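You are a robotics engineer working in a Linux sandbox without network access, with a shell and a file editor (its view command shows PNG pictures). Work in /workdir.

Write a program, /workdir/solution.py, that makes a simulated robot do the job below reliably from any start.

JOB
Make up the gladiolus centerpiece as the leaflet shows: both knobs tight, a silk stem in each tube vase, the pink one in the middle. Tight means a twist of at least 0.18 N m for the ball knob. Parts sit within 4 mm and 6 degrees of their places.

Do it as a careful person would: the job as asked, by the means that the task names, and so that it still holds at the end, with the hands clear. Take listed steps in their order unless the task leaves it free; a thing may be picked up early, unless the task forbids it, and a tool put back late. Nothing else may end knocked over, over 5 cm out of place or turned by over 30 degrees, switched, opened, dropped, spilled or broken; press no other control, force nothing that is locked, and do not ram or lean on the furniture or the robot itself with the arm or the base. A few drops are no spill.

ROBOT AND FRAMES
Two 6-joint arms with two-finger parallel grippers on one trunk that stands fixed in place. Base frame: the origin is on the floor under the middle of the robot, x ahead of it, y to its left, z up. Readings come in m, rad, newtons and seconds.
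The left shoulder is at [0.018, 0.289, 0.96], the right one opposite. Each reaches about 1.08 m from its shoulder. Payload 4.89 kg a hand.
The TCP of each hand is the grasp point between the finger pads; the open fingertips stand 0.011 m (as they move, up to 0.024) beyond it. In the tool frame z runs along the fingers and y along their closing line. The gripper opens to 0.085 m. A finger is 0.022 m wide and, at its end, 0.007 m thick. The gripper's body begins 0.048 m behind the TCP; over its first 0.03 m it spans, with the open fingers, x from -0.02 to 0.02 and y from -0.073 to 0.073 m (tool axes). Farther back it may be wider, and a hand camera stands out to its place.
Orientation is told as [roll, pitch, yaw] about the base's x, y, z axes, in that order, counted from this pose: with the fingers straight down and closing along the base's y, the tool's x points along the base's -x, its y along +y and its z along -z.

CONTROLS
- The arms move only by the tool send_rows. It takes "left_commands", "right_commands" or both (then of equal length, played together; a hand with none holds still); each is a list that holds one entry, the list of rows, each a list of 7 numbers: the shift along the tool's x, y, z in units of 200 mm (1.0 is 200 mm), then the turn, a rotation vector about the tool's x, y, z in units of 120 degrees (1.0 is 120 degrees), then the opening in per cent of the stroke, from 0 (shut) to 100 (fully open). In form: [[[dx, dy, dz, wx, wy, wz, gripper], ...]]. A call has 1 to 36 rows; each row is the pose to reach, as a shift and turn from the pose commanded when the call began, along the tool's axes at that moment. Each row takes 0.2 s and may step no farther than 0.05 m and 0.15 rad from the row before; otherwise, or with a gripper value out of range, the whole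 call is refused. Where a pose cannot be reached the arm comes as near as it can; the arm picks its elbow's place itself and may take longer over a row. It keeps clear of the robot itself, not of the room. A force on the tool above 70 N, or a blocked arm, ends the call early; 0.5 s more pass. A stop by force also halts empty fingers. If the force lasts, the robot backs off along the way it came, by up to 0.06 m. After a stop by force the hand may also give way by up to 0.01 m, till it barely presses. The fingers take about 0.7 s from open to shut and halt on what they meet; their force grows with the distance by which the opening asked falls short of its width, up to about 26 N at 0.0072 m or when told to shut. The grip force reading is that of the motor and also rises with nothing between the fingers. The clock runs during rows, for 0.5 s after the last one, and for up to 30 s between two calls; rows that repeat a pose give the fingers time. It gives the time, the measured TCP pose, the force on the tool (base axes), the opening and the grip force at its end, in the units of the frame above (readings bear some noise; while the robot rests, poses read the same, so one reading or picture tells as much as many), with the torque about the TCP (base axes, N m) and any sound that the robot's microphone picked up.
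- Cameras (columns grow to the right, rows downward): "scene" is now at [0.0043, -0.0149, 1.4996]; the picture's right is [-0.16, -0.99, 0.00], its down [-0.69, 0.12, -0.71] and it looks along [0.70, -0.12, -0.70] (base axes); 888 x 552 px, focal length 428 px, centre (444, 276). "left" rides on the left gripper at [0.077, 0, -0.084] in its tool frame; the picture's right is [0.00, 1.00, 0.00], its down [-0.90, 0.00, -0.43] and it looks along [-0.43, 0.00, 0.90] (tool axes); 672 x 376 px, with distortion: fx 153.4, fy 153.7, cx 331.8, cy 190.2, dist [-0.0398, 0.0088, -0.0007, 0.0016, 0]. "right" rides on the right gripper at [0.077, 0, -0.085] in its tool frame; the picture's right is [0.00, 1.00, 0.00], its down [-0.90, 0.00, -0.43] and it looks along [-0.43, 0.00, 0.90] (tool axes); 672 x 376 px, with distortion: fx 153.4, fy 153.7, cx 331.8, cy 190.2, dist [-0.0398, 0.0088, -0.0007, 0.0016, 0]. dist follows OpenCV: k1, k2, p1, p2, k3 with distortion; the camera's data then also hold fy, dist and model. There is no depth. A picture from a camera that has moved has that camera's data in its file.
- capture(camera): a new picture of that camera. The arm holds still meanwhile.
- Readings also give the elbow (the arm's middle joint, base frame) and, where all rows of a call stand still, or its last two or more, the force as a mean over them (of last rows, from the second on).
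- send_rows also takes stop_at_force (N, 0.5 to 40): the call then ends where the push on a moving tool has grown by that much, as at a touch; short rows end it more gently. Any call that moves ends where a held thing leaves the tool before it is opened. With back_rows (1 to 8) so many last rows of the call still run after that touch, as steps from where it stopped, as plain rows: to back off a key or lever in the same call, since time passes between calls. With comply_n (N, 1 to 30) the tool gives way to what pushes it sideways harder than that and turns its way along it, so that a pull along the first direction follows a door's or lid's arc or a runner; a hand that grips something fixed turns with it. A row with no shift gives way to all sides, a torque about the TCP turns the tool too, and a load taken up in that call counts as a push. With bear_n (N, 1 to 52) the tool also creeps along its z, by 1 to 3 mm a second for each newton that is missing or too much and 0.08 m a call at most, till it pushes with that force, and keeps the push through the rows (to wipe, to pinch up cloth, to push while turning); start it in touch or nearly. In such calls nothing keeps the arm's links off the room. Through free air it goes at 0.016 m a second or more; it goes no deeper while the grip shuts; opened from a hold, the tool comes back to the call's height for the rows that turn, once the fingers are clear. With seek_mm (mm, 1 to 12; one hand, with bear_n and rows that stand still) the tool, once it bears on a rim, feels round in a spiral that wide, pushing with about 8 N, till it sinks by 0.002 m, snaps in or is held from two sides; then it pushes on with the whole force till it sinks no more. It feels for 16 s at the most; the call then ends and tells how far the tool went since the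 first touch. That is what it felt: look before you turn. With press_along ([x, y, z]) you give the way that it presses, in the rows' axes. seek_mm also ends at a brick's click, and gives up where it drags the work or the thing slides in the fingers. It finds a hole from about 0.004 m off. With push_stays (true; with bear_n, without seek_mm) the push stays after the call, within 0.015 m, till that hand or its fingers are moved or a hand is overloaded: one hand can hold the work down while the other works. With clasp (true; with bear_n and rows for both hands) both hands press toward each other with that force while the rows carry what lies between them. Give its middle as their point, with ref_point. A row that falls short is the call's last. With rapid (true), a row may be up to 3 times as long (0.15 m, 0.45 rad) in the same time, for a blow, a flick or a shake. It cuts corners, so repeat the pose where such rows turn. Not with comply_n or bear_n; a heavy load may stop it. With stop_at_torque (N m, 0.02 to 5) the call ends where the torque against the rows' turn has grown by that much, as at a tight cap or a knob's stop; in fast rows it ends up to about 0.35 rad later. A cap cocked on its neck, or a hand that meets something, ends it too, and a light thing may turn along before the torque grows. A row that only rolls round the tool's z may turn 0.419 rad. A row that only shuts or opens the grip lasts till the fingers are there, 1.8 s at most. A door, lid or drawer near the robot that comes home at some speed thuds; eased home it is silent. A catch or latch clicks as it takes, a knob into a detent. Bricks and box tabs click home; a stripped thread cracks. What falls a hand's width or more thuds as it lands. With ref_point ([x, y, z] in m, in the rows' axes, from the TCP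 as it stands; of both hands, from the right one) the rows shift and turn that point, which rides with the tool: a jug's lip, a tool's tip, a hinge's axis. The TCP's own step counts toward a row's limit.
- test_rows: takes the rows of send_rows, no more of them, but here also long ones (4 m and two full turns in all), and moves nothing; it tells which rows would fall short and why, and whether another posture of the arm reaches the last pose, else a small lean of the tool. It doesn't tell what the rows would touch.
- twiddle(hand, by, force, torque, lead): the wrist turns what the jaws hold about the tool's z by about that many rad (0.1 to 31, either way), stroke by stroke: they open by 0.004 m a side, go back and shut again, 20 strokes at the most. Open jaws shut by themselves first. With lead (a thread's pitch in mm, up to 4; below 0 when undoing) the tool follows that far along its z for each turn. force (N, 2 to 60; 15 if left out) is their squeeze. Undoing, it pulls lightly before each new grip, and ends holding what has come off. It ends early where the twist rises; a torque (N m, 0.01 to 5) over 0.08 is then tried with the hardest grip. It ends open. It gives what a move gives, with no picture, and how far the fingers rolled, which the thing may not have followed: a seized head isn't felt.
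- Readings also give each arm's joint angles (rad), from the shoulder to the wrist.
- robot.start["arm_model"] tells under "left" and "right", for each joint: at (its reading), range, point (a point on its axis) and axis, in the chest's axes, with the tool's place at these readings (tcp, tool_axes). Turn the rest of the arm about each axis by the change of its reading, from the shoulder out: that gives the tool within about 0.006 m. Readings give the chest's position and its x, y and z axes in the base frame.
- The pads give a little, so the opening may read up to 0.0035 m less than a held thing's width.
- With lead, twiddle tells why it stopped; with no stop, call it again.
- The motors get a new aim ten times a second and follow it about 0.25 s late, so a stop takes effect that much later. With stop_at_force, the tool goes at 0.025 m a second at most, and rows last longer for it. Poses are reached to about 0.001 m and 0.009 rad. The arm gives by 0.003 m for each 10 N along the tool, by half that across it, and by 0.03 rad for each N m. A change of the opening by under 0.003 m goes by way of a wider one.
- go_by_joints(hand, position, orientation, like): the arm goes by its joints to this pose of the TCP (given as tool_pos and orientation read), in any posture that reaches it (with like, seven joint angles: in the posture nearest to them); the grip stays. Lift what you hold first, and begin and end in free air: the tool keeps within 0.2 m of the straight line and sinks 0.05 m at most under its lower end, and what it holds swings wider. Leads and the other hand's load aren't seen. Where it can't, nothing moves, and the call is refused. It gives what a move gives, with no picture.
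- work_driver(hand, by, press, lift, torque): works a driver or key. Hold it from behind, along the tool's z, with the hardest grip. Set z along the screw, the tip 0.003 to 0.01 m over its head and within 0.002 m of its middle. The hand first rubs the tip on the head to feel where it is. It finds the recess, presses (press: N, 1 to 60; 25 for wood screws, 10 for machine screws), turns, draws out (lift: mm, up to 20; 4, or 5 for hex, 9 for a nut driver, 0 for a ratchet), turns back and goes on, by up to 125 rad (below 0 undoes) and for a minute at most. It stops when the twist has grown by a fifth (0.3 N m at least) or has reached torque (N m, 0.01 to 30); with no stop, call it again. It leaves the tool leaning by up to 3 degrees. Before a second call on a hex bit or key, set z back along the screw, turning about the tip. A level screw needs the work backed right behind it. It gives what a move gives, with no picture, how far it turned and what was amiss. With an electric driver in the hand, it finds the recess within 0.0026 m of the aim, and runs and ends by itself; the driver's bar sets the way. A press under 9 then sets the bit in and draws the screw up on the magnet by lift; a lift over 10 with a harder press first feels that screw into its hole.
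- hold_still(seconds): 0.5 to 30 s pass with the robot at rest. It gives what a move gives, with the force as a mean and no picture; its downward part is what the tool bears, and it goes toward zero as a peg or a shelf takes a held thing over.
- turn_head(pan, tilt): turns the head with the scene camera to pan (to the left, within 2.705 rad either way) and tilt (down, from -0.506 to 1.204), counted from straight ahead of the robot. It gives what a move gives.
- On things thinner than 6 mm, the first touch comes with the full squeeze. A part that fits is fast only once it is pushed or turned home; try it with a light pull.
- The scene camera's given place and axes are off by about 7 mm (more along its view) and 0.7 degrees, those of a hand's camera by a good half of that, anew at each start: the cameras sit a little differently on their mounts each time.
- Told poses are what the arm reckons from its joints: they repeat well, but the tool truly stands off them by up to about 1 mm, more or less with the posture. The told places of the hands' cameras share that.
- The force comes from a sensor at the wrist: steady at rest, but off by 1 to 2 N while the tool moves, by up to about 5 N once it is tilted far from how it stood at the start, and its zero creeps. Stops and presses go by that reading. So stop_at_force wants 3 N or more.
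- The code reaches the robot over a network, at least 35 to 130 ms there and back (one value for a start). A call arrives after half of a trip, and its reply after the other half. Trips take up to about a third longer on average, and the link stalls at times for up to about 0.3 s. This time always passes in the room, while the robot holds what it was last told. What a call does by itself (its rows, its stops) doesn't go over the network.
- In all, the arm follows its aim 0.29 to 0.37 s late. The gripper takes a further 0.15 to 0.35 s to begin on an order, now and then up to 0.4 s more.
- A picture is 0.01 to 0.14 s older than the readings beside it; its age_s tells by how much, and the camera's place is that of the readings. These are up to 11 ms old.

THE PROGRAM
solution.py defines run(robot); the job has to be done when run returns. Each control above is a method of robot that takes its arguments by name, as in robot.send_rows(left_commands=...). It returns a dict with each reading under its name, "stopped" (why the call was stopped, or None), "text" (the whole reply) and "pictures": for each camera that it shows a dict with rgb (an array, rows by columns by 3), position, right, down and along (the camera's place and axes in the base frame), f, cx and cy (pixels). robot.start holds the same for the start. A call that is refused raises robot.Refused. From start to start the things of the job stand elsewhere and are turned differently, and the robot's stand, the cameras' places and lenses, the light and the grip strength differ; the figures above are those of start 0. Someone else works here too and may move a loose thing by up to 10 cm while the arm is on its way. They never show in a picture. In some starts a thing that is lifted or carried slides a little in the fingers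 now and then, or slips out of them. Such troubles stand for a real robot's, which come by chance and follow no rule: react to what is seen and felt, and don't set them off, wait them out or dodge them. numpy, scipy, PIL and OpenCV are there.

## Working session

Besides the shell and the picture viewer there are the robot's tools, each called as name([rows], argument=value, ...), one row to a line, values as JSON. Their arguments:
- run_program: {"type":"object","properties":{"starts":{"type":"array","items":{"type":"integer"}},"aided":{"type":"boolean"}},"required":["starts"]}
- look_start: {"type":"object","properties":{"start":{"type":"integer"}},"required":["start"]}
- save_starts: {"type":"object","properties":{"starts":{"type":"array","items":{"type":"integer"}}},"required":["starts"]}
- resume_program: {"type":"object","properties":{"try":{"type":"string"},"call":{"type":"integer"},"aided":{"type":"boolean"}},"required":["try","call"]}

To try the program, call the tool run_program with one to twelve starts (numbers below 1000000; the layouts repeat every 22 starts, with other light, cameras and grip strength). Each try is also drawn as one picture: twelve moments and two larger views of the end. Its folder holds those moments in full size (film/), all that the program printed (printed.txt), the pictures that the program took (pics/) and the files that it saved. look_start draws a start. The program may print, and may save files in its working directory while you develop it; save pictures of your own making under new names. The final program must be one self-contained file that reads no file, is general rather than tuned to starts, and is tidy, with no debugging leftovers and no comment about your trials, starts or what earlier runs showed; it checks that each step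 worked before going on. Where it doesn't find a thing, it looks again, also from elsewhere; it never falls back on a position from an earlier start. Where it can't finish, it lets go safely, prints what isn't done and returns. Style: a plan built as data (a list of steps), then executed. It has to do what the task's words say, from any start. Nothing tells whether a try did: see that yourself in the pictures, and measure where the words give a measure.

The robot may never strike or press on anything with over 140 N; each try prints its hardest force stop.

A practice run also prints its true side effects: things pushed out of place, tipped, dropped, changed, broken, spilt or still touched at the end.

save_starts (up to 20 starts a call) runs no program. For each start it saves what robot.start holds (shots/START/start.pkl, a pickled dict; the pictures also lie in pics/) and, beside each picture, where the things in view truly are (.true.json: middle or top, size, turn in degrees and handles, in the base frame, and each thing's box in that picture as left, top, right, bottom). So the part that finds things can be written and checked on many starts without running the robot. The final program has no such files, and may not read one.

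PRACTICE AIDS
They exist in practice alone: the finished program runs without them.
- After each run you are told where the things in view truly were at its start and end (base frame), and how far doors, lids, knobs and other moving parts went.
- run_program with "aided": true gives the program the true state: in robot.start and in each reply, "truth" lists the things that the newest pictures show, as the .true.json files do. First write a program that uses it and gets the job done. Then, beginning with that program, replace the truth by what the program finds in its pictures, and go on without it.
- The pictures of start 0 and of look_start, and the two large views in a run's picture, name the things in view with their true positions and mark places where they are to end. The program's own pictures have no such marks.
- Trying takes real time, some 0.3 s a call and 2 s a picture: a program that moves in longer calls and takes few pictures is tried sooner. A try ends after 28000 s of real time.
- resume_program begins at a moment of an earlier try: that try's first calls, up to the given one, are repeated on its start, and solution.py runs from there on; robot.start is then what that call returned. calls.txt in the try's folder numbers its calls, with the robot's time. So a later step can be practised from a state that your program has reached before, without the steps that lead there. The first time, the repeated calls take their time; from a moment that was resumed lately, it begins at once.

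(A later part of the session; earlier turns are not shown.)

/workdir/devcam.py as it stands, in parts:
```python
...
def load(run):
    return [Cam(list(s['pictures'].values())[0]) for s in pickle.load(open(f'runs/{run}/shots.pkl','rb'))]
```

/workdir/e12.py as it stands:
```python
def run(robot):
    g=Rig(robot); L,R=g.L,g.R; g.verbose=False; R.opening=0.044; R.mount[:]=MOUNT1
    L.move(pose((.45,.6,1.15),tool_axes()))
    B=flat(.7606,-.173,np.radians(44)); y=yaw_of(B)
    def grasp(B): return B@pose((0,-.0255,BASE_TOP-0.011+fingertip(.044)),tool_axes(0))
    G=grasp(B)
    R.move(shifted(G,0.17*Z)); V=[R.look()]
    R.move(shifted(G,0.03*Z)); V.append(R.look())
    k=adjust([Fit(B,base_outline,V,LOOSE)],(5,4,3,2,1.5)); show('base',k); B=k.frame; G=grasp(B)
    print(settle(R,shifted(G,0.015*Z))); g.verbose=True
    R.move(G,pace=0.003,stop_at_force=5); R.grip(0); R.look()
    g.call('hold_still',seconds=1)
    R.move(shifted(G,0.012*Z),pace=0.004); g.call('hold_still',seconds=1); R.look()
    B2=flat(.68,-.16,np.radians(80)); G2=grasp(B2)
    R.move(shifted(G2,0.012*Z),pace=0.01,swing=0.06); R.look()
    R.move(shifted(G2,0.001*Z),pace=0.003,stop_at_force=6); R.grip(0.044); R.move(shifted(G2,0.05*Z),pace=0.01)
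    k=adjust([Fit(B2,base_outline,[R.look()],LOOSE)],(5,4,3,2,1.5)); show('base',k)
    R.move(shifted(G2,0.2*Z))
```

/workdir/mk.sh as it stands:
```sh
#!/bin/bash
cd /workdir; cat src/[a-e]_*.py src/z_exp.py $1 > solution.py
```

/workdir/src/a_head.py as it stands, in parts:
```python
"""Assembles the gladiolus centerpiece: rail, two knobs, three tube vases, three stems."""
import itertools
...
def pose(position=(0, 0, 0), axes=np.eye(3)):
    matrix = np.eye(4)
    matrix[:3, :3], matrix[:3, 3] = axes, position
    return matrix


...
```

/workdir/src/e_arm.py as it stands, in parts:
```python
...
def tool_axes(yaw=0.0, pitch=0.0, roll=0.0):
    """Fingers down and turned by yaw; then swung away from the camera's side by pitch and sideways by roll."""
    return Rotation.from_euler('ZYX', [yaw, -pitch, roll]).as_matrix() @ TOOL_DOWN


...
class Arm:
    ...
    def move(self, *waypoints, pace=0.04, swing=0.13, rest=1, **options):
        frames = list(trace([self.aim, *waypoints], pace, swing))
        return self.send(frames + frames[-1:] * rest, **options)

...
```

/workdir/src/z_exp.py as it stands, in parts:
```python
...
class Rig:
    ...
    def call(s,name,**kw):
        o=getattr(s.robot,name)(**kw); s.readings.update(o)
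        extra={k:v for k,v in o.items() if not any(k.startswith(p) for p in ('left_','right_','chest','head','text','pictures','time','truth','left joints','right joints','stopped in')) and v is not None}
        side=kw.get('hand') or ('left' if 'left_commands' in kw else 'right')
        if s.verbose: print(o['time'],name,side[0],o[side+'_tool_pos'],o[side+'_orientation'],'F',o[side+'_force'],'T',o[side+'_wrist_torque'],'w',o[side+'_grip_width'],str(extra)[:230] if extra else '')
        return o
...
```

```bash
cd /workdir
cat > truth.py <<'EOF'
import json,glob,numpy as np
def truth(s):
    out=[]
    for f in sorted(glob.glob(f'/workdir/shots/{s}/pics/*.true.json')):
        for t in json.load(open(f))['things']:
            if not any(o['name']==t['name'] and o['centre']==t['centre'] for o in out): out.append(t)
    return out
EOF
cat > t4.py <<'EOF'
from truth import *; import cv2
K=330
def px(p): return (int((0.62-p[1])*K),int((1.3-p[0])*K))
ims=[]; names={}
for s in range(22):
    im=np.full((int(.78*K),int(1.42*K),3),255,np.uint8)
    for r in ((.06,.42),(.06,-.42)): cv2.circle(im,px(r),int(.90*K),(200,200,255),1)
    T=truth(s)+(truth(s+22) if s<18 else [])
    for t in T:
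        if 'size' not in t: continue
        names.setdefault(t['name'],set()).add((s,tuple(t['centre']),tuple(t['size']),t['yaw']))
        c=np.array(t['centre'][:2]); a=np.radians(t['yaw']); u=np.array([np.cos(a),np.sin(a)]); v=np.array([-u[1],u[0]]); sx,sy=t['size'][:2]
        if t['name']=='silk gladiolus': sx,sy=.01,.358
        col={'vase stand base':(0,0,200),'top rail':(200,0,200),'tube vase':(0,160,0),'ball knob':(0,160,255),'silk gladiolus':(0,200,0)}.get(t['name'],(150,150,150))
        P=np.array([px(c+i*sx/2*u+j*sy/2*v) for i,j in((1,1),(1,-1),(-1,-1),(-1,1))])
        cv2.polylines(im,[P],True,col,2 if col[0]!=150 else 1)
    cv2.putText(im,str(s),(5,20),0,.7,(0,0,0),2); cv2.rectangle(im,(0,0),im.shape[1::-1],(0,0,0),1); ims.append(im)
ims+= [ims[0]*0+255]*2
cv2.imwrite('v/t.png',np.vstack([np.hstack(ims[i:i+4]) for i in range(0,24,4)]))
for n in names:
    if n not in ('vase stand base','top rail','tube vase','ball knob','silk gladiolus','stem rest','tube holder','garage door remote'): print(n,sorted(names[n])[:30 if n=='leaflet' else 2])
EOF
python3 t4.py
```

```text
post cap [(6, (0.77, -0.71, 0.758), (0.036, 0.036, 0.036), -90.0), (8, (0.77, -0.71, 0.758), (0.036, 0.036, 0.036), -90.0)]
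sign arm [(19, (0.81, -0.69, 0.763), (0.245, 0.044, 0.046), 0.0)]
```

View /workdir/v/t.png

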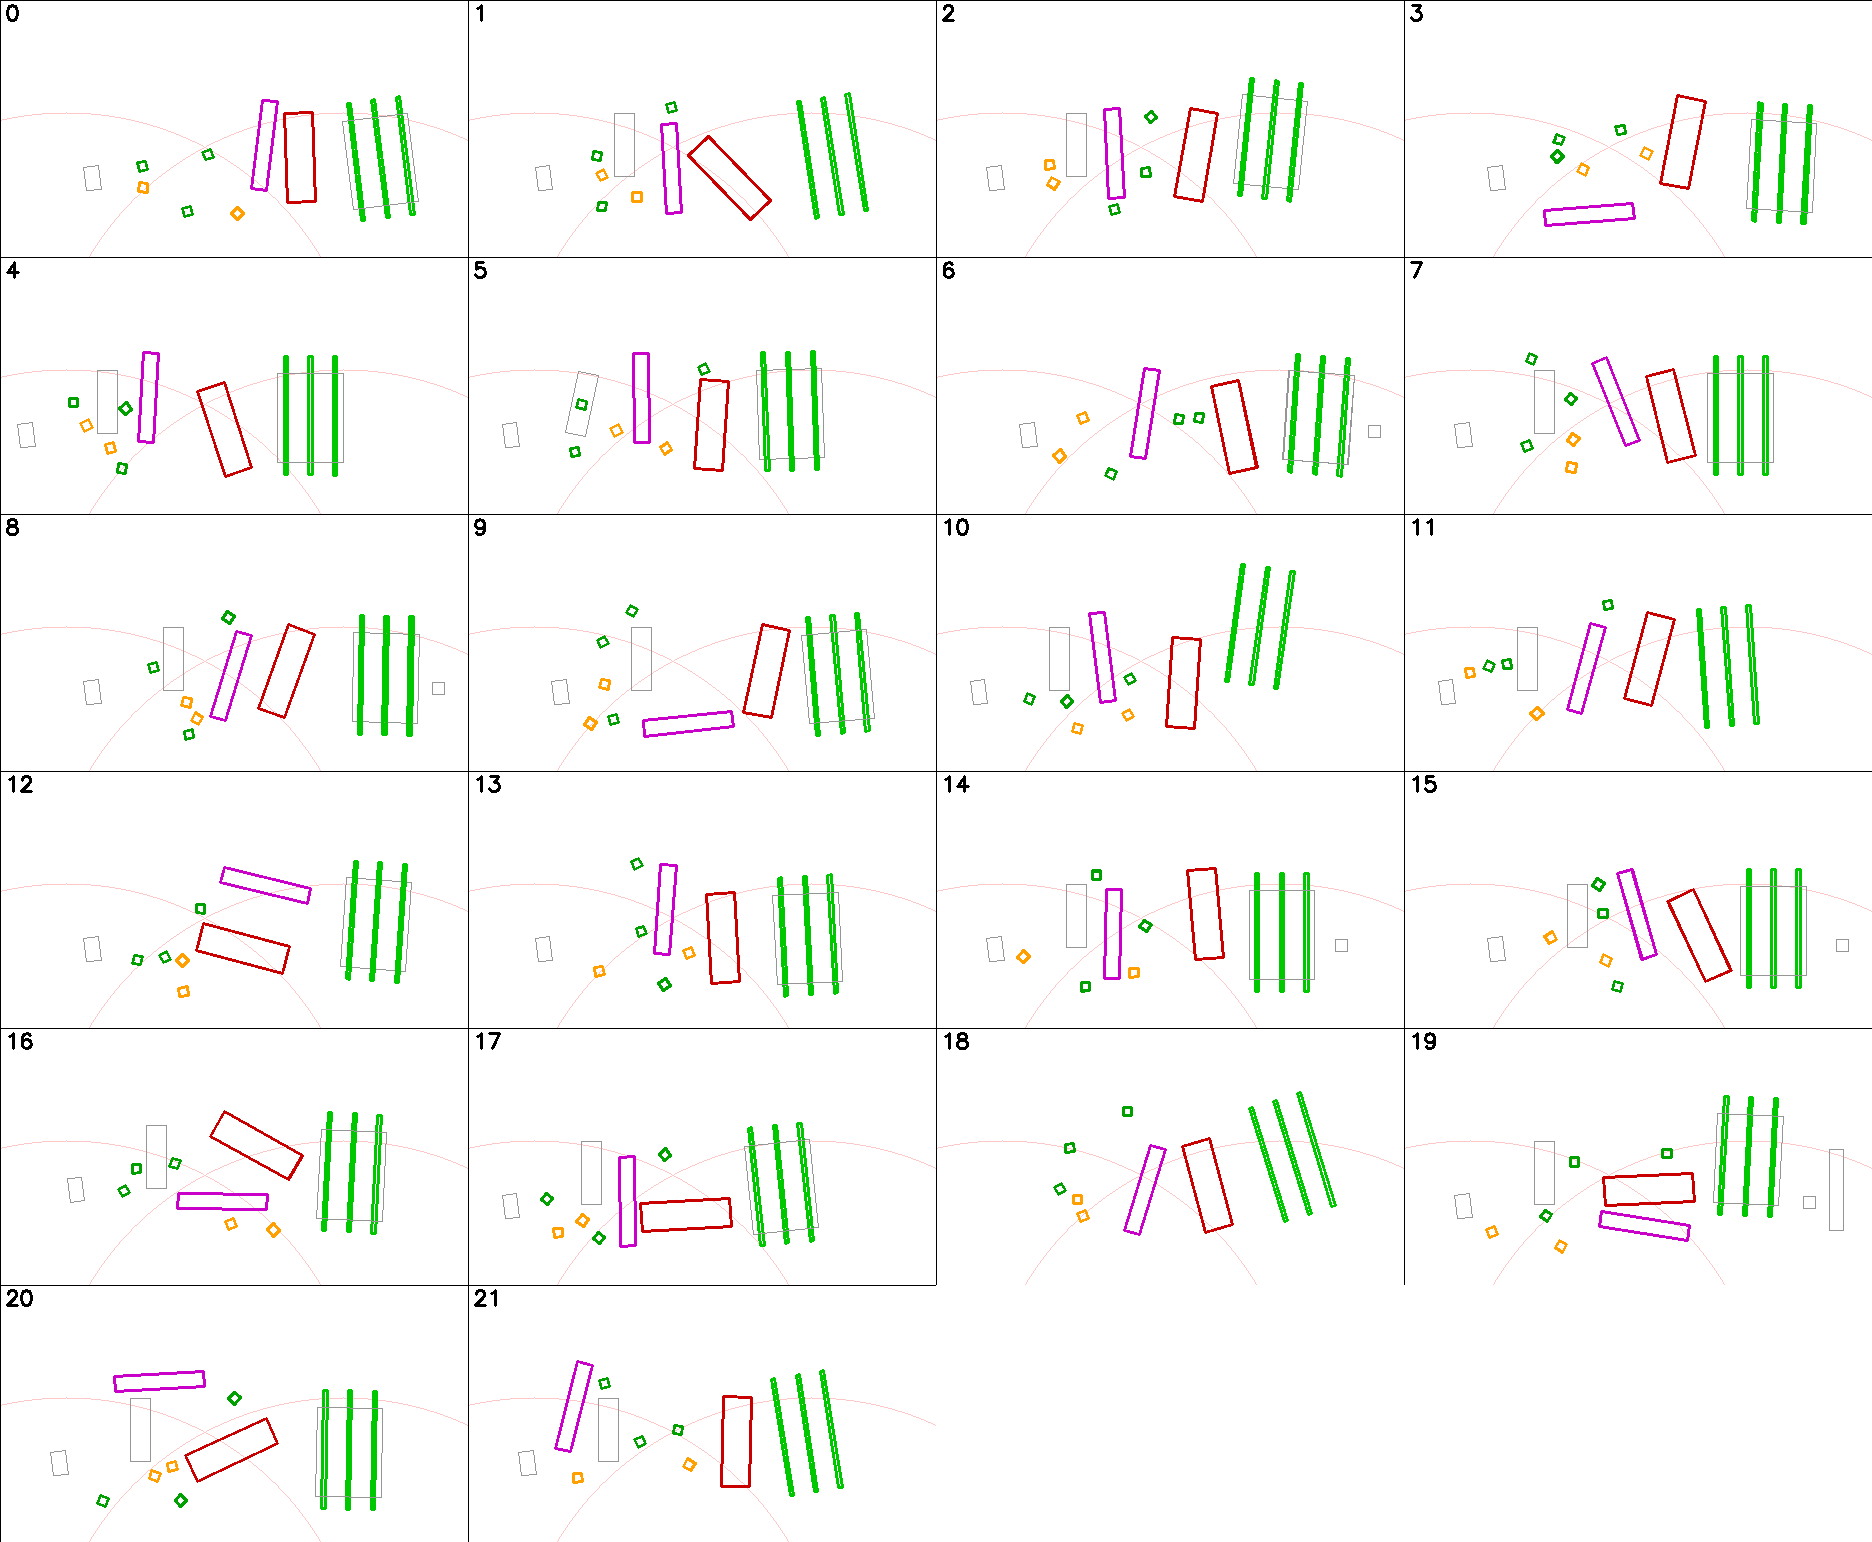

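```bash
cd /workdir && cat > e13.py <<'EOF'
def run(robot):
    g=Rig(robot); L,R=g.L,g.R; g.verbose=False; D=[]
    def cap(c):
        o=robot.capture(camera=c); D.append(dict(cam=c,pic=o['pictures'][c],truth=o.get('truth'),width=(L if c=='left' else R).width))
    L.move(pose((.45,.6,1.15),tool_axes()),opening=0.0); R.move(pose((.45,-.65,1.15),tool_axes()),opening=0.0)
    g.call('turn_head',pan=-0.1,tilt=0.72); cap('scene')
    R.move(pose((.72,-.36,1.06),tool_axes(0,0.4))); cap('right')
    R.move(pose((.72,-.08,1.06),tool_axes(0.2,0.4))); cap('right')
    R.move(pose((.45,-.65,1.15),tool_axes()))
    L.move(pose((.72,.2,1.06),tool_axes(0,0.4))); cap('left')
    pickle.dump(dict(D=D,start={k:v for k,v in robot.start.items() if k!='pictures'}),open('survey.pkl','wb'))
EOF
./mk.sh e13.py
```

```text
(no output)
```

run_program(starts=[0,1,2,3,4,5,6,7,8,9,10], aided=true)

```text
start 0: the program ran to its end; ended at 22 s after 11 calls; force stops 0; side effects: none; picture: runs/024_start0/film.png
truly, at the start (base frame, m): vase stand base middle [0.824, -0.288, 0.804], turned 2.0 degrees; top rail middle [0.86, -0.182, 0.746], turned 173.0 degrees; tube vase middle [0.66, 0.052, 0.812], turned -74.0 degrees; silk gladiolus middle [0.819, -0.533, 0.776], turned -83.0 degrees; tube vase middle [0.796, 0.188, 0.812], turned -80.0 degrees; silk gladiolus middle [0.828, -0.608, 0.776], turned -83.0 degrees; tube vase middle [0.831, -0.01, 0.812], turned 17.0 degrees; silk gladiolus middle [0.809, -0.459, 0.776], turned -83.0 degrees; ball knob middle [0.652, -0.099, 0.757], turned 46.0 degrees; ball knob middle [0.732, 0.186, 0.757], turned 175.0 degrees
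truly, at the end (base frame, m): vase stand base middle [0.824, -0.288, 0.804], turned 2.0 degrees; top rail middle [0.86, -0.182, 0.746], turned 173.0 degrees; tube vase middle [0.66, 0.052, 0.812], turned -74.0 degrees; silk gladiolus middle [0.819, -0.533, 0.776], turned -83.0 degrees; tube vase middle [0.796, 0.188, 0.812], turned -80.0 degrees; silk gladiolus middle [0.828, -0.608, 0.776], turned -83.0 degrees; tube vase middle [0.831, -0.01, 0.812], turned 17.0 degrees; silk gladiolus middle [0.809, -0.459, 0.776], turned -83.0 degrees; ball knob middle [0.652, -0.099, 0.757], turned 46.0 degrees; ball knob middle [0.732, 0.186, 0.757], turned 175.0 degrees; garage door remote middle [0.76, 0.34, 0.748], turned 7.0 degrees; tube holder middle [0.86, 0.095, 0.753], turned -90.0 degrees; blue mailer right inner wall middle [0.745, 0.443, 0.741], turned to -0.0 degrees (shut 90.0, open 0.0); blue mailer right wall top middle [0.745, 0.475, 0.741], turned to -0.0 degrees (shut 90.0, open 0.0); blue mailer right outer wall middle [0.745, 0.507, 0.741], turned to -0.0 degrees (shut 90.0, open 0.0)
truly, parts that move: blue mailer right inner wall turns from 90 (shut) to 0 (open) degrees: -0 at the start, -0 to -0 on the way, -0 at the end; blue mailer right wall top turns from 90 (shut) to 0 (open) degrees: -0 at the start, -0 to -0 on the way, -0 at the end; blue mailer right outer wall turns from 90 (shut) to 0 (open) degrees: -0 at the start, -0 to -0 on the way, -0 at the end

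start 1: the program ran to its end; ended at 20 s after 11 calls; force stops 0; side effects: none; picture: runs/024_start1/film.png
truly, at the start (base frame, m): vase stand base middle [0.76, -0.173, 0.804], turned 44.0 degrees; top rail middle [0.79, 0.003, 0.746], turned 3.0 degrees; tube vase middle [0.674, 0.214, 0.812], turned 87.0 degrees; silk gladiolus middle [0.827, -0.484, 0.776], turned -81.0 degrees; tube vase middle [0.827, 0.229, 0.812], turned 173.0 degrees; silk gladiolus middle [0.839, -0.558, 0.776], turned -81.0 degrees; tube vase middle [0.975, 0.004, 0.812], turned -166.0 degrees; silk gladiolus middle [0.816, -0.41, 0.776], turned -81.0 degrees; ball knob middle [0.769, 0.214, 0.757], turned -154.0 degrees; ball knob middle [0.703, 0.108, 0.757], turned -91.0 degrees; garage door remote middle [0.76, 0.39, 0.748], turned 7.0 degrees; blue mailer right inner wall middle [0.745, 0.493, 0.741], turned to -0.0 degrees (shut 90.0, open 0.0); blue mailer right wall top middle [0.745, 0.525, 0.741], turned to -0.0 degrees (shut 90.0, open 0.0); blue mailer right front ear middle [0.671, 0.57, 0.741], turned to -0.0 degrees (shut 90.0, open 0.0); blue mailer right outer wall middle [0.745, 0.557, 0.741], turned to -0.0 degrees (shut 90.0, open 0.0); tube holder middle [0.86, 0.145, 0.753], turned -90.0 degrees
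truly, at the end (base frame, m): vase stand base middle [0.76, -0.173, 0.804], turned 44.0 degrees; top rail middle [0.79, 0.003, 0.746], turned 3.0 degrees; tube vase middle [0.674, 0.214, 0.812], turned 87.0 degrees; silk gladiolus middle [0.827, -0.484, 0.776], turned -81.0 degrees; tube vase middle [0.827, 0.229, 0.812], turned 173.0 degrees; silk gladiolus middle [0.839, -0.558, 0.776], turned -81.0 degrees; tube vase middle [0.975, 0.004, 0.812], turned -166.0 degrees; silk gladiolus middle [0.816, -0.41, 0.776], turned -81.0 degrees; ball knob middle [0.769, 0.214, 0.757], turned -154.0 degrees; ball knob middle [0.703, 0.108, 0.757], turned -91.0 degrees; tube holder middle [0.86, 0.145, 0.753], turned -90.0 degrees; garage door remote middle [0.76, 0.39, 0.748], turned 7.0 degrees; blue mailer right inner wall middle [0.745, 0.493, 0.741], turned to -0.0 degrees (shut 90.0, open 0.0)
truly, parts that move: blue mailer right inner wall turns from 90 (shut) to 0 (open) degrees: -0 at the start, -0 to -0 on the way, -0 at the end; blue mailer right wall top turns from 90 (shut) to 0 (open) degrees: -0 at the start, -0 to -0 on the way, -0 at the end; blue mailer right front ear turns from 90 (shut) to 0 (open) degrees: -0 at the start, -0 to -0 on the way, -0 at the end; blue mailer right outer wall turns from 90 (shut) to 0 (open) degrees: -0 at the start, -0 to -0 on the way, -0 at the end

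start 2: the program ran to its end; ended at 21 s after 11 calls; force stops 0; side effects: none; picture: runs/024_start2/film.png
truly, at the start (base frame, m): vase stand base middle [0.83, -0.169, 0.804], turned 170.0 degrees; top rail middle [0.834, 0.08, 0.746], turned 3.0 degrees; tube vase middle [0.665, 0.078, 0.812], turned 105.0 degrees; silk gladiolus middle [0.877, -0.394, 0.776], turned -96.0 degrees; tube vase middle [0.778, -0.016, 0.812], turned 2.0 degrees; silk gladiolus middle [0.869, -0.468, 0.776], turned -96.0 degrees; tube vase middle [0.946, -0.031, 0.812], turned 129.0 degrees; silk gladiolus middle [0.885, -0.319, 0.776], turned -96.0 degrees; ball knob middle [0.745, 0.265, 0.757], turned -120.0 degrees; ball knob middle [0.801, 0.275, 0.757], turned 5.0 degrees; tube holder middle [0.86, 0.195, 0.753], turned -90.0 degrees; garage door remote middle [0.76, 0.44, 0.748], turned 7.0 degrees; stem rest middle [0.869, -0.393, 0.759], turned -96.0 degrees
truly, at the end (base frame, m): vase stand base middle [0.83, -0.169, 0.804], turned 170.0 degrees; top rail middle [0.834, 0.08, 0.746], turned 3.0 degrees; tube vase middle [0.665, 0.078, 0.812], turned 105.0 degrees; silk gladiolus middle [0.877, -0.394, 0.776], turned -96.0 degrees; tube vase middle [0.778, -0.016, 0.812], turned 2.0 degrees; silk gladiolus middle [0.869, -0.468, 0.776], turned -96.0 degrees; tube vase middle [0.946, -0.031, 0.812], turned 129.0 degrees; silk gladiolus middle [0.885, -0.319, 0.776], turned -96.0 degrees; ball knob middle [0.745, 0.265, 0.757], turned -120.0 degrees; ball knob middle [0.801, 0.275, 0.757], turned 5.0 degrees; tube holder middle [0.86, 0.195, 0.753], turned -90.0 degrees; garage door remote middle [0.76, 0.44, 0.748], turned 7.0 degrees

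start 3: the program ran to its end; ended at 20 s after 11 calls; force stops 0; side effects: none; picture: runs/024_start3/film.png
truly, at the start (base frame, m): vase stand base middle [0.869, -0.225, 0.804], turned -11.0 degrees; top rail middle [0.65, 0.059, 0.746], turned 95.0 degrees; tube vase middle [0.906, -0.037, 0.818], turned -79.0 degrees; silk gladiolus middle [0.805, -0.525, 0.776], turned -93.0 degrees; tube vase middle [0.877, 0.15, 0.812], turned 160.0 degrees; silk gladiolus middle [0.802, -0.6, 0.776], turned -93.0 degrees; tube vase middle [0.826, 0.156, 0.812], turned 43.0 degrees; silk gladiolus middle [0.809, -0.45, 0.776], turned -93.0 degrees; ball knob middle [0.787, 0.077, 0.757], turned -116.0 degrees; ball knob middle [0.835, -0.115, 0.757], turned -117.0 degrees; stem rest middle [0.797, -0.525, 0.759], turned -93.0 degrees; garage door remote middle [0.76, 0.34, 0.748], turned 7.0 degrees
truly, at the end (base frame, m): vase stand base middle [0.869, -0.225, 0.804], turned -11.0 degrees; top rail middle [0.65, 0.059, 0.746], turned 95.0 degrees; tube vase middle [0.906, -0.037, 0.818], turned -79.0 degrees; silk gladiolus middle [0.805, -0.525, 0.776], turned -93.0 degrees; tube vase middle [0.877, 0.15, 0.812], turned 160.0 degrees; silk gladiolus middle [0.802, -0.6, 0.776], turned -93.0 degrees; tube vase middle [0.826, 0.156, 0.812], turned 43.0 degrees; silk gladiolus middle [0.809, -0.45, 0.776], turned -93.0 degrees; ball knob middle [0.787, 0.077, 0.757], turned -116.0 degrees; ball knob middle [0.835, -0.115, 0.757], turned -117.0 degrees; garage door remote middle [0.76, 0.34, 0.748], turned 7.0 degrees; blue mailer right inner wall middle [0.745, 0.444, 0.741], turned to -0.0 degrees (shut 90.0, open 0.0); blue mailer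 right wall top middle [0.745, 0.475, 0.741], turned to -0.0 degrees (shut 90.0, open 0.0); blue mailer right outer wall middle [0.745, 0.507, 0.741], turned to -0.0 degrees (shut 90.0, open 0.0)
truly, parts that move: blue mailer right inner wall turns from 90 (shut) to 0 (open) degrees: -0 at the start, -0 to -0 on the way, -0 at the end; blue mailer right wall top turns from 90 (shut) to 0 (open) degrees: -0 at the start, -0 to -0 on the way, -0 at the end; blue mailer right outer wall turns from 90 (shut) to 0 (open) degrees: -0 at the start, -0 to -0 on the way, -0 at the end

start 4: the program ran to its end; ended at 21 s after 11 calls; force stops 0; side effects: none; picture: runs/024_start4/film.png
truly, at the start (base frame, m): vase stand base middle [0.777, -0.061, 0.804], turned -162.0 degrees; top rail middle [0.875, 0.17, 0.746], turned -3.0 degrees; tube vase middle [0.659, 0.251, 0.812], turned 83.0 degrees; silk gladiolus middle [0.819, -0.321, 0.776], turned -90.0 degrees; tube vase middle [0.84, 0.239, 0.812], turned 42.0 degrees; silk gladiolus middle [0.818, -0.396, 0.776], turned -90.0 degrees; tube vase middle [0.86, 0.397, 0.812], turned 91.0 degrees; silk gladiolus middle [0.819, -0.246, 0.776], turned -90.0 degrees; ball knob middle [0.79, 0.358, 0.757], turned 26.0 degrees; ball knob middle [0.721, 0.285, 0.757], turned -77.0 degrees; garage door remote middle [0.76, 0.54, 0.748], turned 7.0 degrees; blue mailer right inner wall middle [0.745, 0.643, 0.741], turned to -0.0 degrees (shut 90.0, open 0.0); tube holder middle [0.86, 0.295, 0.753], turned -90.0 degrees; blue mailer right wall top middle [0.745, 0.675, 0.741], turned to -0.0 degrees (shut 90.0, open 0.0); stem rest middle [0.811, -0.321, 0.759], turned -90.0 degrees; blue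 mailer right front ear middle [0.671, 0.72, 0.741], turned to -0.0 degrees (shut 90.0, open 0.0)
truly, at the end (base frame, m): vase stand base middle [0.777, -0.061, 0.804], turned -162.0 degrees; top rail middle [0.875, 0.17, 0.746], turned -3.0 degrees; tube vase middle [0.659, 0.251, 0.812], turned 83.0 degrees; silk gladiolus middle [0.819, -0.321, 0.776], turned -90.0 degrees; tube vase middle [0.84, 0.239, 0.812], turned 42.0 degrees; silk gladiolus middle [0.818, -0.396, 0.776], turned -90.0 degrees; tube vase middle [0.86, 0.397, 0.812], turned 91.0 degrees; silk gladiolus middle [0.819, -0.246, 0.776], turned -90.0 degrees; ball knob middle [0.79, 0.358, 0.757], turned 26.0 degrees; ball knob middle [0.721, 0.285, 0.757], turned -77.0 degrees; tube holder middle [0.86, 0.295, 0.753], turned -90.0 degrees
truly, parts that move: blue mailer right inner wall turns from 90 (shut) to 0 (open) degrees: -0 at the start, -0 to -0 on the way, -0 at the end; blue mailer right wall top turns from 90 (shut) to 0 (open) degrees: -0 at the start, -0 to -0 on the way, -0 at the end; blue mailer right front ear turns from 90 (shut) to 0 (open) degrees: -0 at the start, -0 to -0 on the way, -0 at the end

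start 5: the program ran to its end; ended at 21 s after 11 calls; force stops 0; side effects: none; picture: runs/024_start5/film.png
truly, at the start (base frame, m): vase stand base middle [0.791, -0.117, 0.804], turned 176.0 degrees; top rail middle [0.873, 0.094, 0.746], turned 1.0 degrees; tube vase middle [0.709, 0.296, 0.812], turned 9.0 degrees; silk gladiolus middle [0.833, -0.356, 0.776], turned -88.0 degrees; tube vase middle [0.854, 0.275, 0.818], turned -102.0 degrees; silk gladiolus middle [0.835, -0.431, 0.776], turned -88.0 degrees; tube vase middle [0.96, -0.094, 0.812], turned -156.0 degrees; silk gladiolus middle [0.831, -0.281, 0.776], turned -88.0 degrees; ball knob middle [0.774, 0.17, 0.757], turned 114.0 degrees; ball knob middle [0.72, 0.02, 0.757], turned -57.0 degrees; garage door remote middle [0.76, 0.49, 0.748], turned 7.0 degrees; tube holder middle [0.854, 0.275, 0.753], turned -102.0 degrees; blue mailer right inner wall middle [0.745, 0.593, 0.741], turned to -0.0 degrees (shut 90.0, open 0.0); stem rest middle [0.825, -0.357, 0.759], turned -88.0 degrees; blue mailer right wall top middle [0.745, 0.625, 0.741], turned to -0.0 degrees (shut 90.0, open 0.0); blue mailer right front ear middle [0.671, 0.67, 0.741], turned to -0.0 degrees (shut 90.0, open 0.0)
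truly, at the end (base frame, m): vase stand base middle [0.791, -0.117, 0.804], turned 176.0 degrees; top rail middle [0.873, 0.094, 0.746], turned 1.0 degrees; tube vase middle [0.709, 0.296, 0.812], turned 9.0 degrees; silk gladiolus middle [0.833, -0.356, 0.776], turned -88.0 degrees; tube vase middle [0.854, 0.275, 0.818], turned -102.0 degrees; silk gladiolus middle [0.835, -0.431, 0.776], turned -88.0 degrees; tube vase middle [0.96, -0.094, 0.812], turned -156.0 degrees; silk gladiolus middle [0.831, -0.281, 0.776], turned -88.0 degrees; ball knob middle [0.774, 0.17, 0.757], turned 114.0 degrees; ball knob middle [0.72, 0.02, 0.757], turned -57.0 degrees; tube holder middle [0.854, 0.275, 0.753], turned -102.0 degrees; garage door remote middle [0.76, 0.49, 0.748], turned 7.0 degrees
truly, parts that move: blue mailer right inner wall turns from 90 (shut) to 0 (open) degrees: -0 at the start, -0 to -0 on the way, -0 at the end; blue mailer right wall top turns from 90 (shut) to 0 (open) degrees: -0 at the start, -0 to -0 on the way, -0 at the end; blue mailer right front ear turns from 90 (shut) to 0 (open) degrees: -0 at the start, -0 to -0 on the way, -0 at the end

start 6: the program ran to its end; ended at 21 s after 11 calls; force stops 0; side effects: none; picture: runs/024_start6/film.png
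truly, at the start (base frame, m): vase stand base middle [0.784, -0.283, 0.804], turned -168.0 degrees; top rail middle [0.826, -0.013, 0.746], turned 171.0 degrees; tube vase middle [0.643, 0.09, 0.812], turned 157.0 degrees; silk gladiolus middle [0.821, -0.54, 0.776], turned -94.0 degrees; tube vase middle [0.813, -0.177, 0.812], turned 176.0 degrees; silk gladiolus middle [0.815, -0.615, 0.776], turned -94.0 degrees; tube vase middle [0.808, -0.116, 0.812], turned -95.0 degrees; silk gladiolus middle [0.827, -0.465, 0.776], turned -94.0 degrees; ball knob middle [0.697, 0.245, 0.757], turned 39.0 degrees; ball knob middle [0.811, 0.174, 0.757], turned -69.0 degrees; stem rest middle [0.813, -0.539, 0.759], turned -94.0 degrees; garage door remote middle [0.76, 0.34, 0.748], turned 7.0 degrees; post cap middle [0.77, -0.71, 0.758], turned -90.0 degrees
truly, at the end (base frame, m): vase stand base middle [0.784, -0.283, 0.804], turned -168.0 degrees; top rail middle [0.826, -0.013, 0.746], turned 171.0 degrees; tube vase middle [0.643, 0.09, 0.812], turned 157.0 degrees; silk gladiolus middle [0.821, -0.54, 0.776], turned -94.0 degrees; tube vase middle [0.813, -0.177, 0.812], turned 176.0 degrees; silk gladiolus middle [0.815, -0.615, 0.776], turned -94.0 degrees; tube vase middle [0.808, -0.116, 0.812], turned -95.0 degrees; silk gladiolus middle [0.827, -0.465, 0.776], turned -94.0 degrees; ball knob middle [0.697, 0.245, 0.757], turned 39.0 degrees; ball knob middle [0.811, 0.174, 0.757], turned -69.0 degrees; garage door remote middle [0.76, 0.34, 0.748], turned 7.0 degrees; tube holder middle [0.86, 0.095, 0.753], turned -90.0 degrees; blue mailer right inner wall middle [0.745, 0.444, 0.741], turned to -0.0 degrees (shut 90.0, open 0.0); blue mailer right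 wall top middle [0.745, 0.475, 0.741], turned to -0.0 degrees (shut 90.0, open 0.0); blue mailer right outer wall middle [0.745, 0.507, 0.741], turned to -0.0 degrees (shut 90.0, open 0.0)
truly, parts that move: blue mailer right inner wall turns from 90 (shut) to 0 (open) degrees: -0 at the start, -0 to -0 on the way, -0 at the end; blue mailer right wall top turns from 90 (shut) to 0 (open) degrees: -0 at the start, -0 to -0 on the way, -0 at the end; blue mailer right outer wall turns from 90 (shut) to 0 (open) degrees: -0 at the start, -0 to -0 on the way, -0 at the end

start 7: the program ran to its end; ended at 21 s after 11 calls; force stops 0; side effects: none; picture: runs/024_start7/film.png
truly, at the start (base frame, m): vase stand base middle [0.818, -0.188, 0.804], turned 14.0 degrees; top rail middle [0.862, -0.022, 0.746], turned -158.0 degrees; tube vase middle [0.728, 0.247, 0.812], turned 22.0 degrees; silk gladiolus middle [0.819, -0.4, 0.776], turned -90.0 degrees; tube vase middle [0.87, 0.114, 0.812], turned -129.0 degrees; silk gladiolus middle [0.819, -0.475, 0.776], turned -90.0 degrees; tube vase middle [0.99, 0.234, 0.812], turned -21.0 degrees; silk gladiolus middle [0.819, -0.325, 0.776], turned -90.0 degrees; ball knob middle [0.662, 0.112, 0.757], turned 84.0 degrees; ball knob middle [0.747, 0.107, 0.757], turned 141.0 degrees; stem rest middle [0.811, -0.4, 0.759], turned -90.0 degrees; garage door remote middle [0.76, 0.44, 0.748], turned 7.0 degrees; tube holder middle [0.86, 0.195, 0.753], turned -90.0 degrees
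truly, at the end (base frame, m): vase stand base middle [0.818, -0.188, 0.804], turned 14.0 degrees; top rail middle [0.862, -0.022, 0.746], turned -158.0 degrees; tube vase middle [0.728, 0.247, 0.812], turned 22.0 degrees; silk gladiolus middle [0.819, -0.4, 0.776], turned -90.0 degrees; tube vase middle [0.87, 0.114, 0.812], turned -129.0 degrees; silk gladiolus middle [0.819, -0.475, 0.776], turned -90.0 degrees; tube vase middle [0.99, 0.234, 0.812], turned -21.0 degrees; silk gladiolus middle [0.819, -0.325, 0.776], turned -90.0 degrees; ball knob middle [0.662, 0.112, 0.757], turned 84.0 degrees; ball knob middle [0.747, 0.107, 0.757], turned 141.0 degrees; tube holder middle [0.86, 0.195, 0.753], turned -90.0 degrees; garage door remote middle [0.76, 0.44, 0.748], turned 7.0 degrees

start 8: the program ran to its end; ended at 20 s after 11 calls; force stops 0; side effects: none; picture: runs/024_start8/film.png
truly, at the start (base frame, m): vase stand base middle [0.824, -0.248, 0.804], turned -20.0 degrees; top rail middle [0.809, -0.08, 0.746], turned -17.0 degrees; tube vase middle [0.632, 0.047, 0.812], turned 100.0 degrees; silk gladiolus middle [0.811, -0.549, 0.776], turned -91.0 degrees; tube vase middle [0.834, 0.154, 0.812], turned 105.0 degrees; silk gladiolus middle [0.809, -0.624, 0.776], turned -91.0 degrees; tube vase middle [0.986, -0.073, 0.812], turned -127.0 degrees; silk gladiolus middle [0.812, -0.474, 0.776], turned -91.0 degrees; ball knob middle [0.68, 0.023, 0.757], turned -31.0 degrees; ball knob middle [0.73, 0.054, 0.757], turned 169.0 degrees; stem rest middle [0.803, -0.549, 0.759], turned -91.0 degrees; garage door remote middle [0.76, 0.34, 0.748], turned 7.0 degrees; tube holder middle [0.86, 0.095, 0.753], turned -90.0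 degrees; blue mailer right inner wall middle [0.745, 0.443, 0.741], turned to -0.0 degrees (shut 90.0, open 0.0)
truly, at the end (base frame, m): vase stand base middle [0.824, -0.248, 0.804], turned -20.0 degrees; top rail middle [0.809, -0.08, 0.746], turned -17.0 degrees; tube vase middle [0.632, 0.047, 0.812], turned 100.0 degrees; silk gladiolus middle [0.811, -0.549, 0.776], turned -91.0 degrees; tube vase middle [0.834, 0.154, 0.812], turned 105.0 degrees; silk gladiolus middle [0.809, -0.624, 0.776], turned -91.0 degrees; tube vase middle [0.986, -0.073, 0.812], turned -127.0 degrees; silk gladiolus middle [0.812, -0.474, 0.776], turned -91.0 degrees; ball knob middle [0.68, 0.023, 0.757], turned -31.0 degrees; ball knob middle [0.73, 0.054, 0.757], turned 169.0 degrees; garage door remote middle [0.76, 0.34, 0.748], turned 7.0 degrees; tube holder middle [0.86, 0.095, 0.753], turned -90.0 degrees; blue mailer right inner wall middle [0.745, 0.443, 0.741], turned to -0.0 degrees (shut 90.0, open 0.0); blue mailer right wall top middle [0.745, 0.475, 0.741], turned to -0.0 degrees (shut 90.0, open 0.0); blue mailer right outer wall middle [0.745, 0.507, 0.741], turned to -0.0 degrees (shut 90.0, open 0.0)
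truly, parts that move: blue mailer right inner wall turns from 90 (shut) to 0 (open) degrees: -0 at the start, -0 to -0 on the way, -0 at the end; blue mailer right wall top turns from 90 (shut) to 0 (open) degrees: -0 at the start, -0 to -0 on the way, -0 at the end; blue mailer right outer wall turns from 90 (shut) to 0 (open) degrees: -0 at the start, -0 to -0 on the way, -0 at the end

start 9: the program ran to its end; ended at 21 s after 11 calls; force stops 0; side effects: none; picture: runs/024_start9/film.png
truly, at the start (base frame, m): vase stand base middle [0.823, -0.286, 0.804], turned -12.0 degrees; top rail middle [0.664, -0.047, 0.746], turned -84.0 degrees; tube vase middle [0.677, 0.179, 0.812], turned 100.0 degrees; silk gladiolus middle [0.815, -0.5, 0.776], turned -85.0 degrees; tube vase middle [0.913, 0.212, 0.812], turned 118.0 degrees; silk gladiolus middle [0.821, -0.575, 0.776], turned -85.0 degrees; tube vase middle [1.006, 0.123, 0.812], turned 146.0 degrees; silk gladiolus middle [0.808, -0.426, 0.776], turned -85.0 degrees; ball knob middle [0.665, 0.248, 0.757], turned 143.0 degrees; ball knob middle [0.784, 0.206, 0.757], turned -101.0 degrees; garage door remote middle [0.76, 0.34, 0.748], turned 7.0 degrees; blue mailer right inner wall middle [0.745, 0.443, 0.741], turned to -0.0 degrees (shut 90.0, open 0.0); blue mailer right wall top middle [0.745, 0.475, 0.741], turned to -0.0 degrees (shut 90.0, open 0.0); tube holder middle [0.86, 0.095, 0.753], turned -90.0 degrees; blue mailer right front ear middle [0.671, 0.52, 0.741], turned to -0.0 degrees (shut 90.0, open 0.0); blue mailer right outer wall middle [0.745, 0.507, 0.741], turned to -0.0 degrees (shut 90.0, open 0.0)
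truly, at the end (base frame, m): vase stand base middle [0.823, -0.286, 0.804], turned -12.0 degrees; top rail middle [0.664, -0.047, 0.746], turned -84.0 degrees; tube vase middle [0.677, 0.179, 0.812], turned 100.0 degrees; silk gladiolus middle [0.815, -0.5, 0.776], turned -85.0 degrees; tube vase middle [0.913, 0.212, 0.812], turned 118.0 degrees; silk gladiolus middle [0.821, -0.575, 0.776], turned -85.0 degrees; tube vase middle [1.006, 0.123, 0.812], turned 146.0 degrees; silk gladiolus middle [0.808, -0.426, 0.776], turned -85.0 degrees; ball knob middle [0.665, 0.248, 0.757], turned 143.0 degrees; ball knob middle [0.784, 0.206, 0.757], turned -101.0 degrees; garage door remote middle [0.76, 0.34, 0.748], turned 7.0 degrees; tube holder middle [0.86, 0.095, 0.753], turned -90.0 degrees; blue mailer right inner wall middle [0.745, 0.443, 0.741], turned to -0.0 degrees (shut 90.0, open 0.0); blue mailer right wall top middle [0.745, 0.475, 0.741], turned to -0.0 degrees (shut 90.0, open 0.0); blue mailer right outer wall middle [0.745, 0.507, 0.741], turned to -0.0 degrees (shut 90.0, open 0.0)
truly, parts that move: blue mailer right inner wall turns from 90 (shut) to 0 (open) degrees: -0 at the start, -0 to -0 on the way, -0 at the end; blue mailer right wall top turns from 90 (shut) to 0 (open) degrees: -0 at the start, -0 to -0 on the way, -0 at the end; blue mailer right front ear turns from 90 (shut) to 0 (open) degrees: -0 at the start, -0 to -0 on the way, -0 at the end; blue mailer right outer wall turns from 90 (shut) to 0 (open) degrees: -0 at the start, -0 to -0 on the way, -0 at the end

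start 10: the program ran to its end; ended at 21 s after 11 calls; force stops 0; side effects: none; picture: runs/024_start10/film.png
truly, at the start (base frame, m): vase stand base middle [0.789, -0.13, 0.804], turned 176.0 degrees; top rail middle [0.866, 0.116, 0.746], turned 7.0 degrees; tube vase middle [0.732, 0.223, 0.812], turned -49.0 degrees; silk gladiolus middle [0.96, -0.361, 0.776], turned -98.0 degrees; tube vase middle [0.74, 0.337, 0.812], turned 159.0 degrees; silk gladiolus middle [0.949, -0.435, 0.776], turned -98.0 degrees; tube vase middle [0.801, 0.033, 0.812], turned -61.0 degrees; silk gladiolus middle [0.97, -0.286, 0.776], turned -98.0 degrees; ball knob middle [0.65, 0.192, 0.757], turned -103.0 degrees; ball knob middle [0.691, 0.038, 0.757], turned 27.0 degrees; garage door remote middle [0.76, 0.49, 0.748], turned 7.0 degrees; blue mailer right inner wall middle [0.745, 0.593, 0.741], turned to -0.0 degrees (shut 90.0, open 0.0); blue mailer right wall top middle [0.745, 0.625, 0.741], turned to -0.0 degrees (shut 90.0, open 0.0); blue mailer right front ear middle [0.671, 0.67, 0.741], turned to -0.0 degrees (shut 90.0, open 0.0); blue mailer right outer wall middle [0.745, 0.657, 0.741], turned to -0.0 degrees (shut 90.0, open 0.0); tube holder middle [0.86, 0.245, 0.753], turned -90.0 degrees
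truly, at the end (base frame, m): vase stand base middle [0.789, -0.13, 0.804], turned 176.0 degrees; top rail middle [0.866, 0.116, 0.746], turned 7.0 degrees; tube vase middle [0.732, 0.223, 0.812], turned -49.0 degrees; silk gladiolus middle [0.96, -0.361, 0.776], turned -98.0 degrees; tube vase middle [0.74, 0.337, 0.812], turned 159.0 degrees; silk gladiolus middle [0.949, -0.435, 0.776], turned -98.0 degrees; tube vase middle [0.801, 0.033, 0.812], turned -61.0 degrees; silk gladiolus middle [0.97, -0.286, 0.776], turned -98.0 degrees; ball knob middle [0.65, 0.192, 0.757], turned -103.0 degrees; ball knob middle [0.691, 0.038, 0.757], turned 27.0 degrees; tube holder middle [0.86, 0.245, 0.753], turned -90.0 degrees; garage door remote middle [0.76, 0.49, 0.748], turned 7.0 degrees
truly, parts that move: blue mailer right inner wall turns from 90 (shut) to 0 (open) degrees: -0 at the start, -0 to -0 on the way, -0 at the end; blue mailer right wall top turns from 90 (shut) to 0 (open) degrees: -0 at the start, -0 to -0 on the way, -0 at the end; blue mailer right front ear turns from 90 (shut) to 0 (open) degrees: -0 at the start, -0 to -0 on the way, -0 at the end; blue mailer right outer wall turns from 90 (shut) to 0 (open) degrees: -0 at the start, -0 to -0 on the way, -0 at the end
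```

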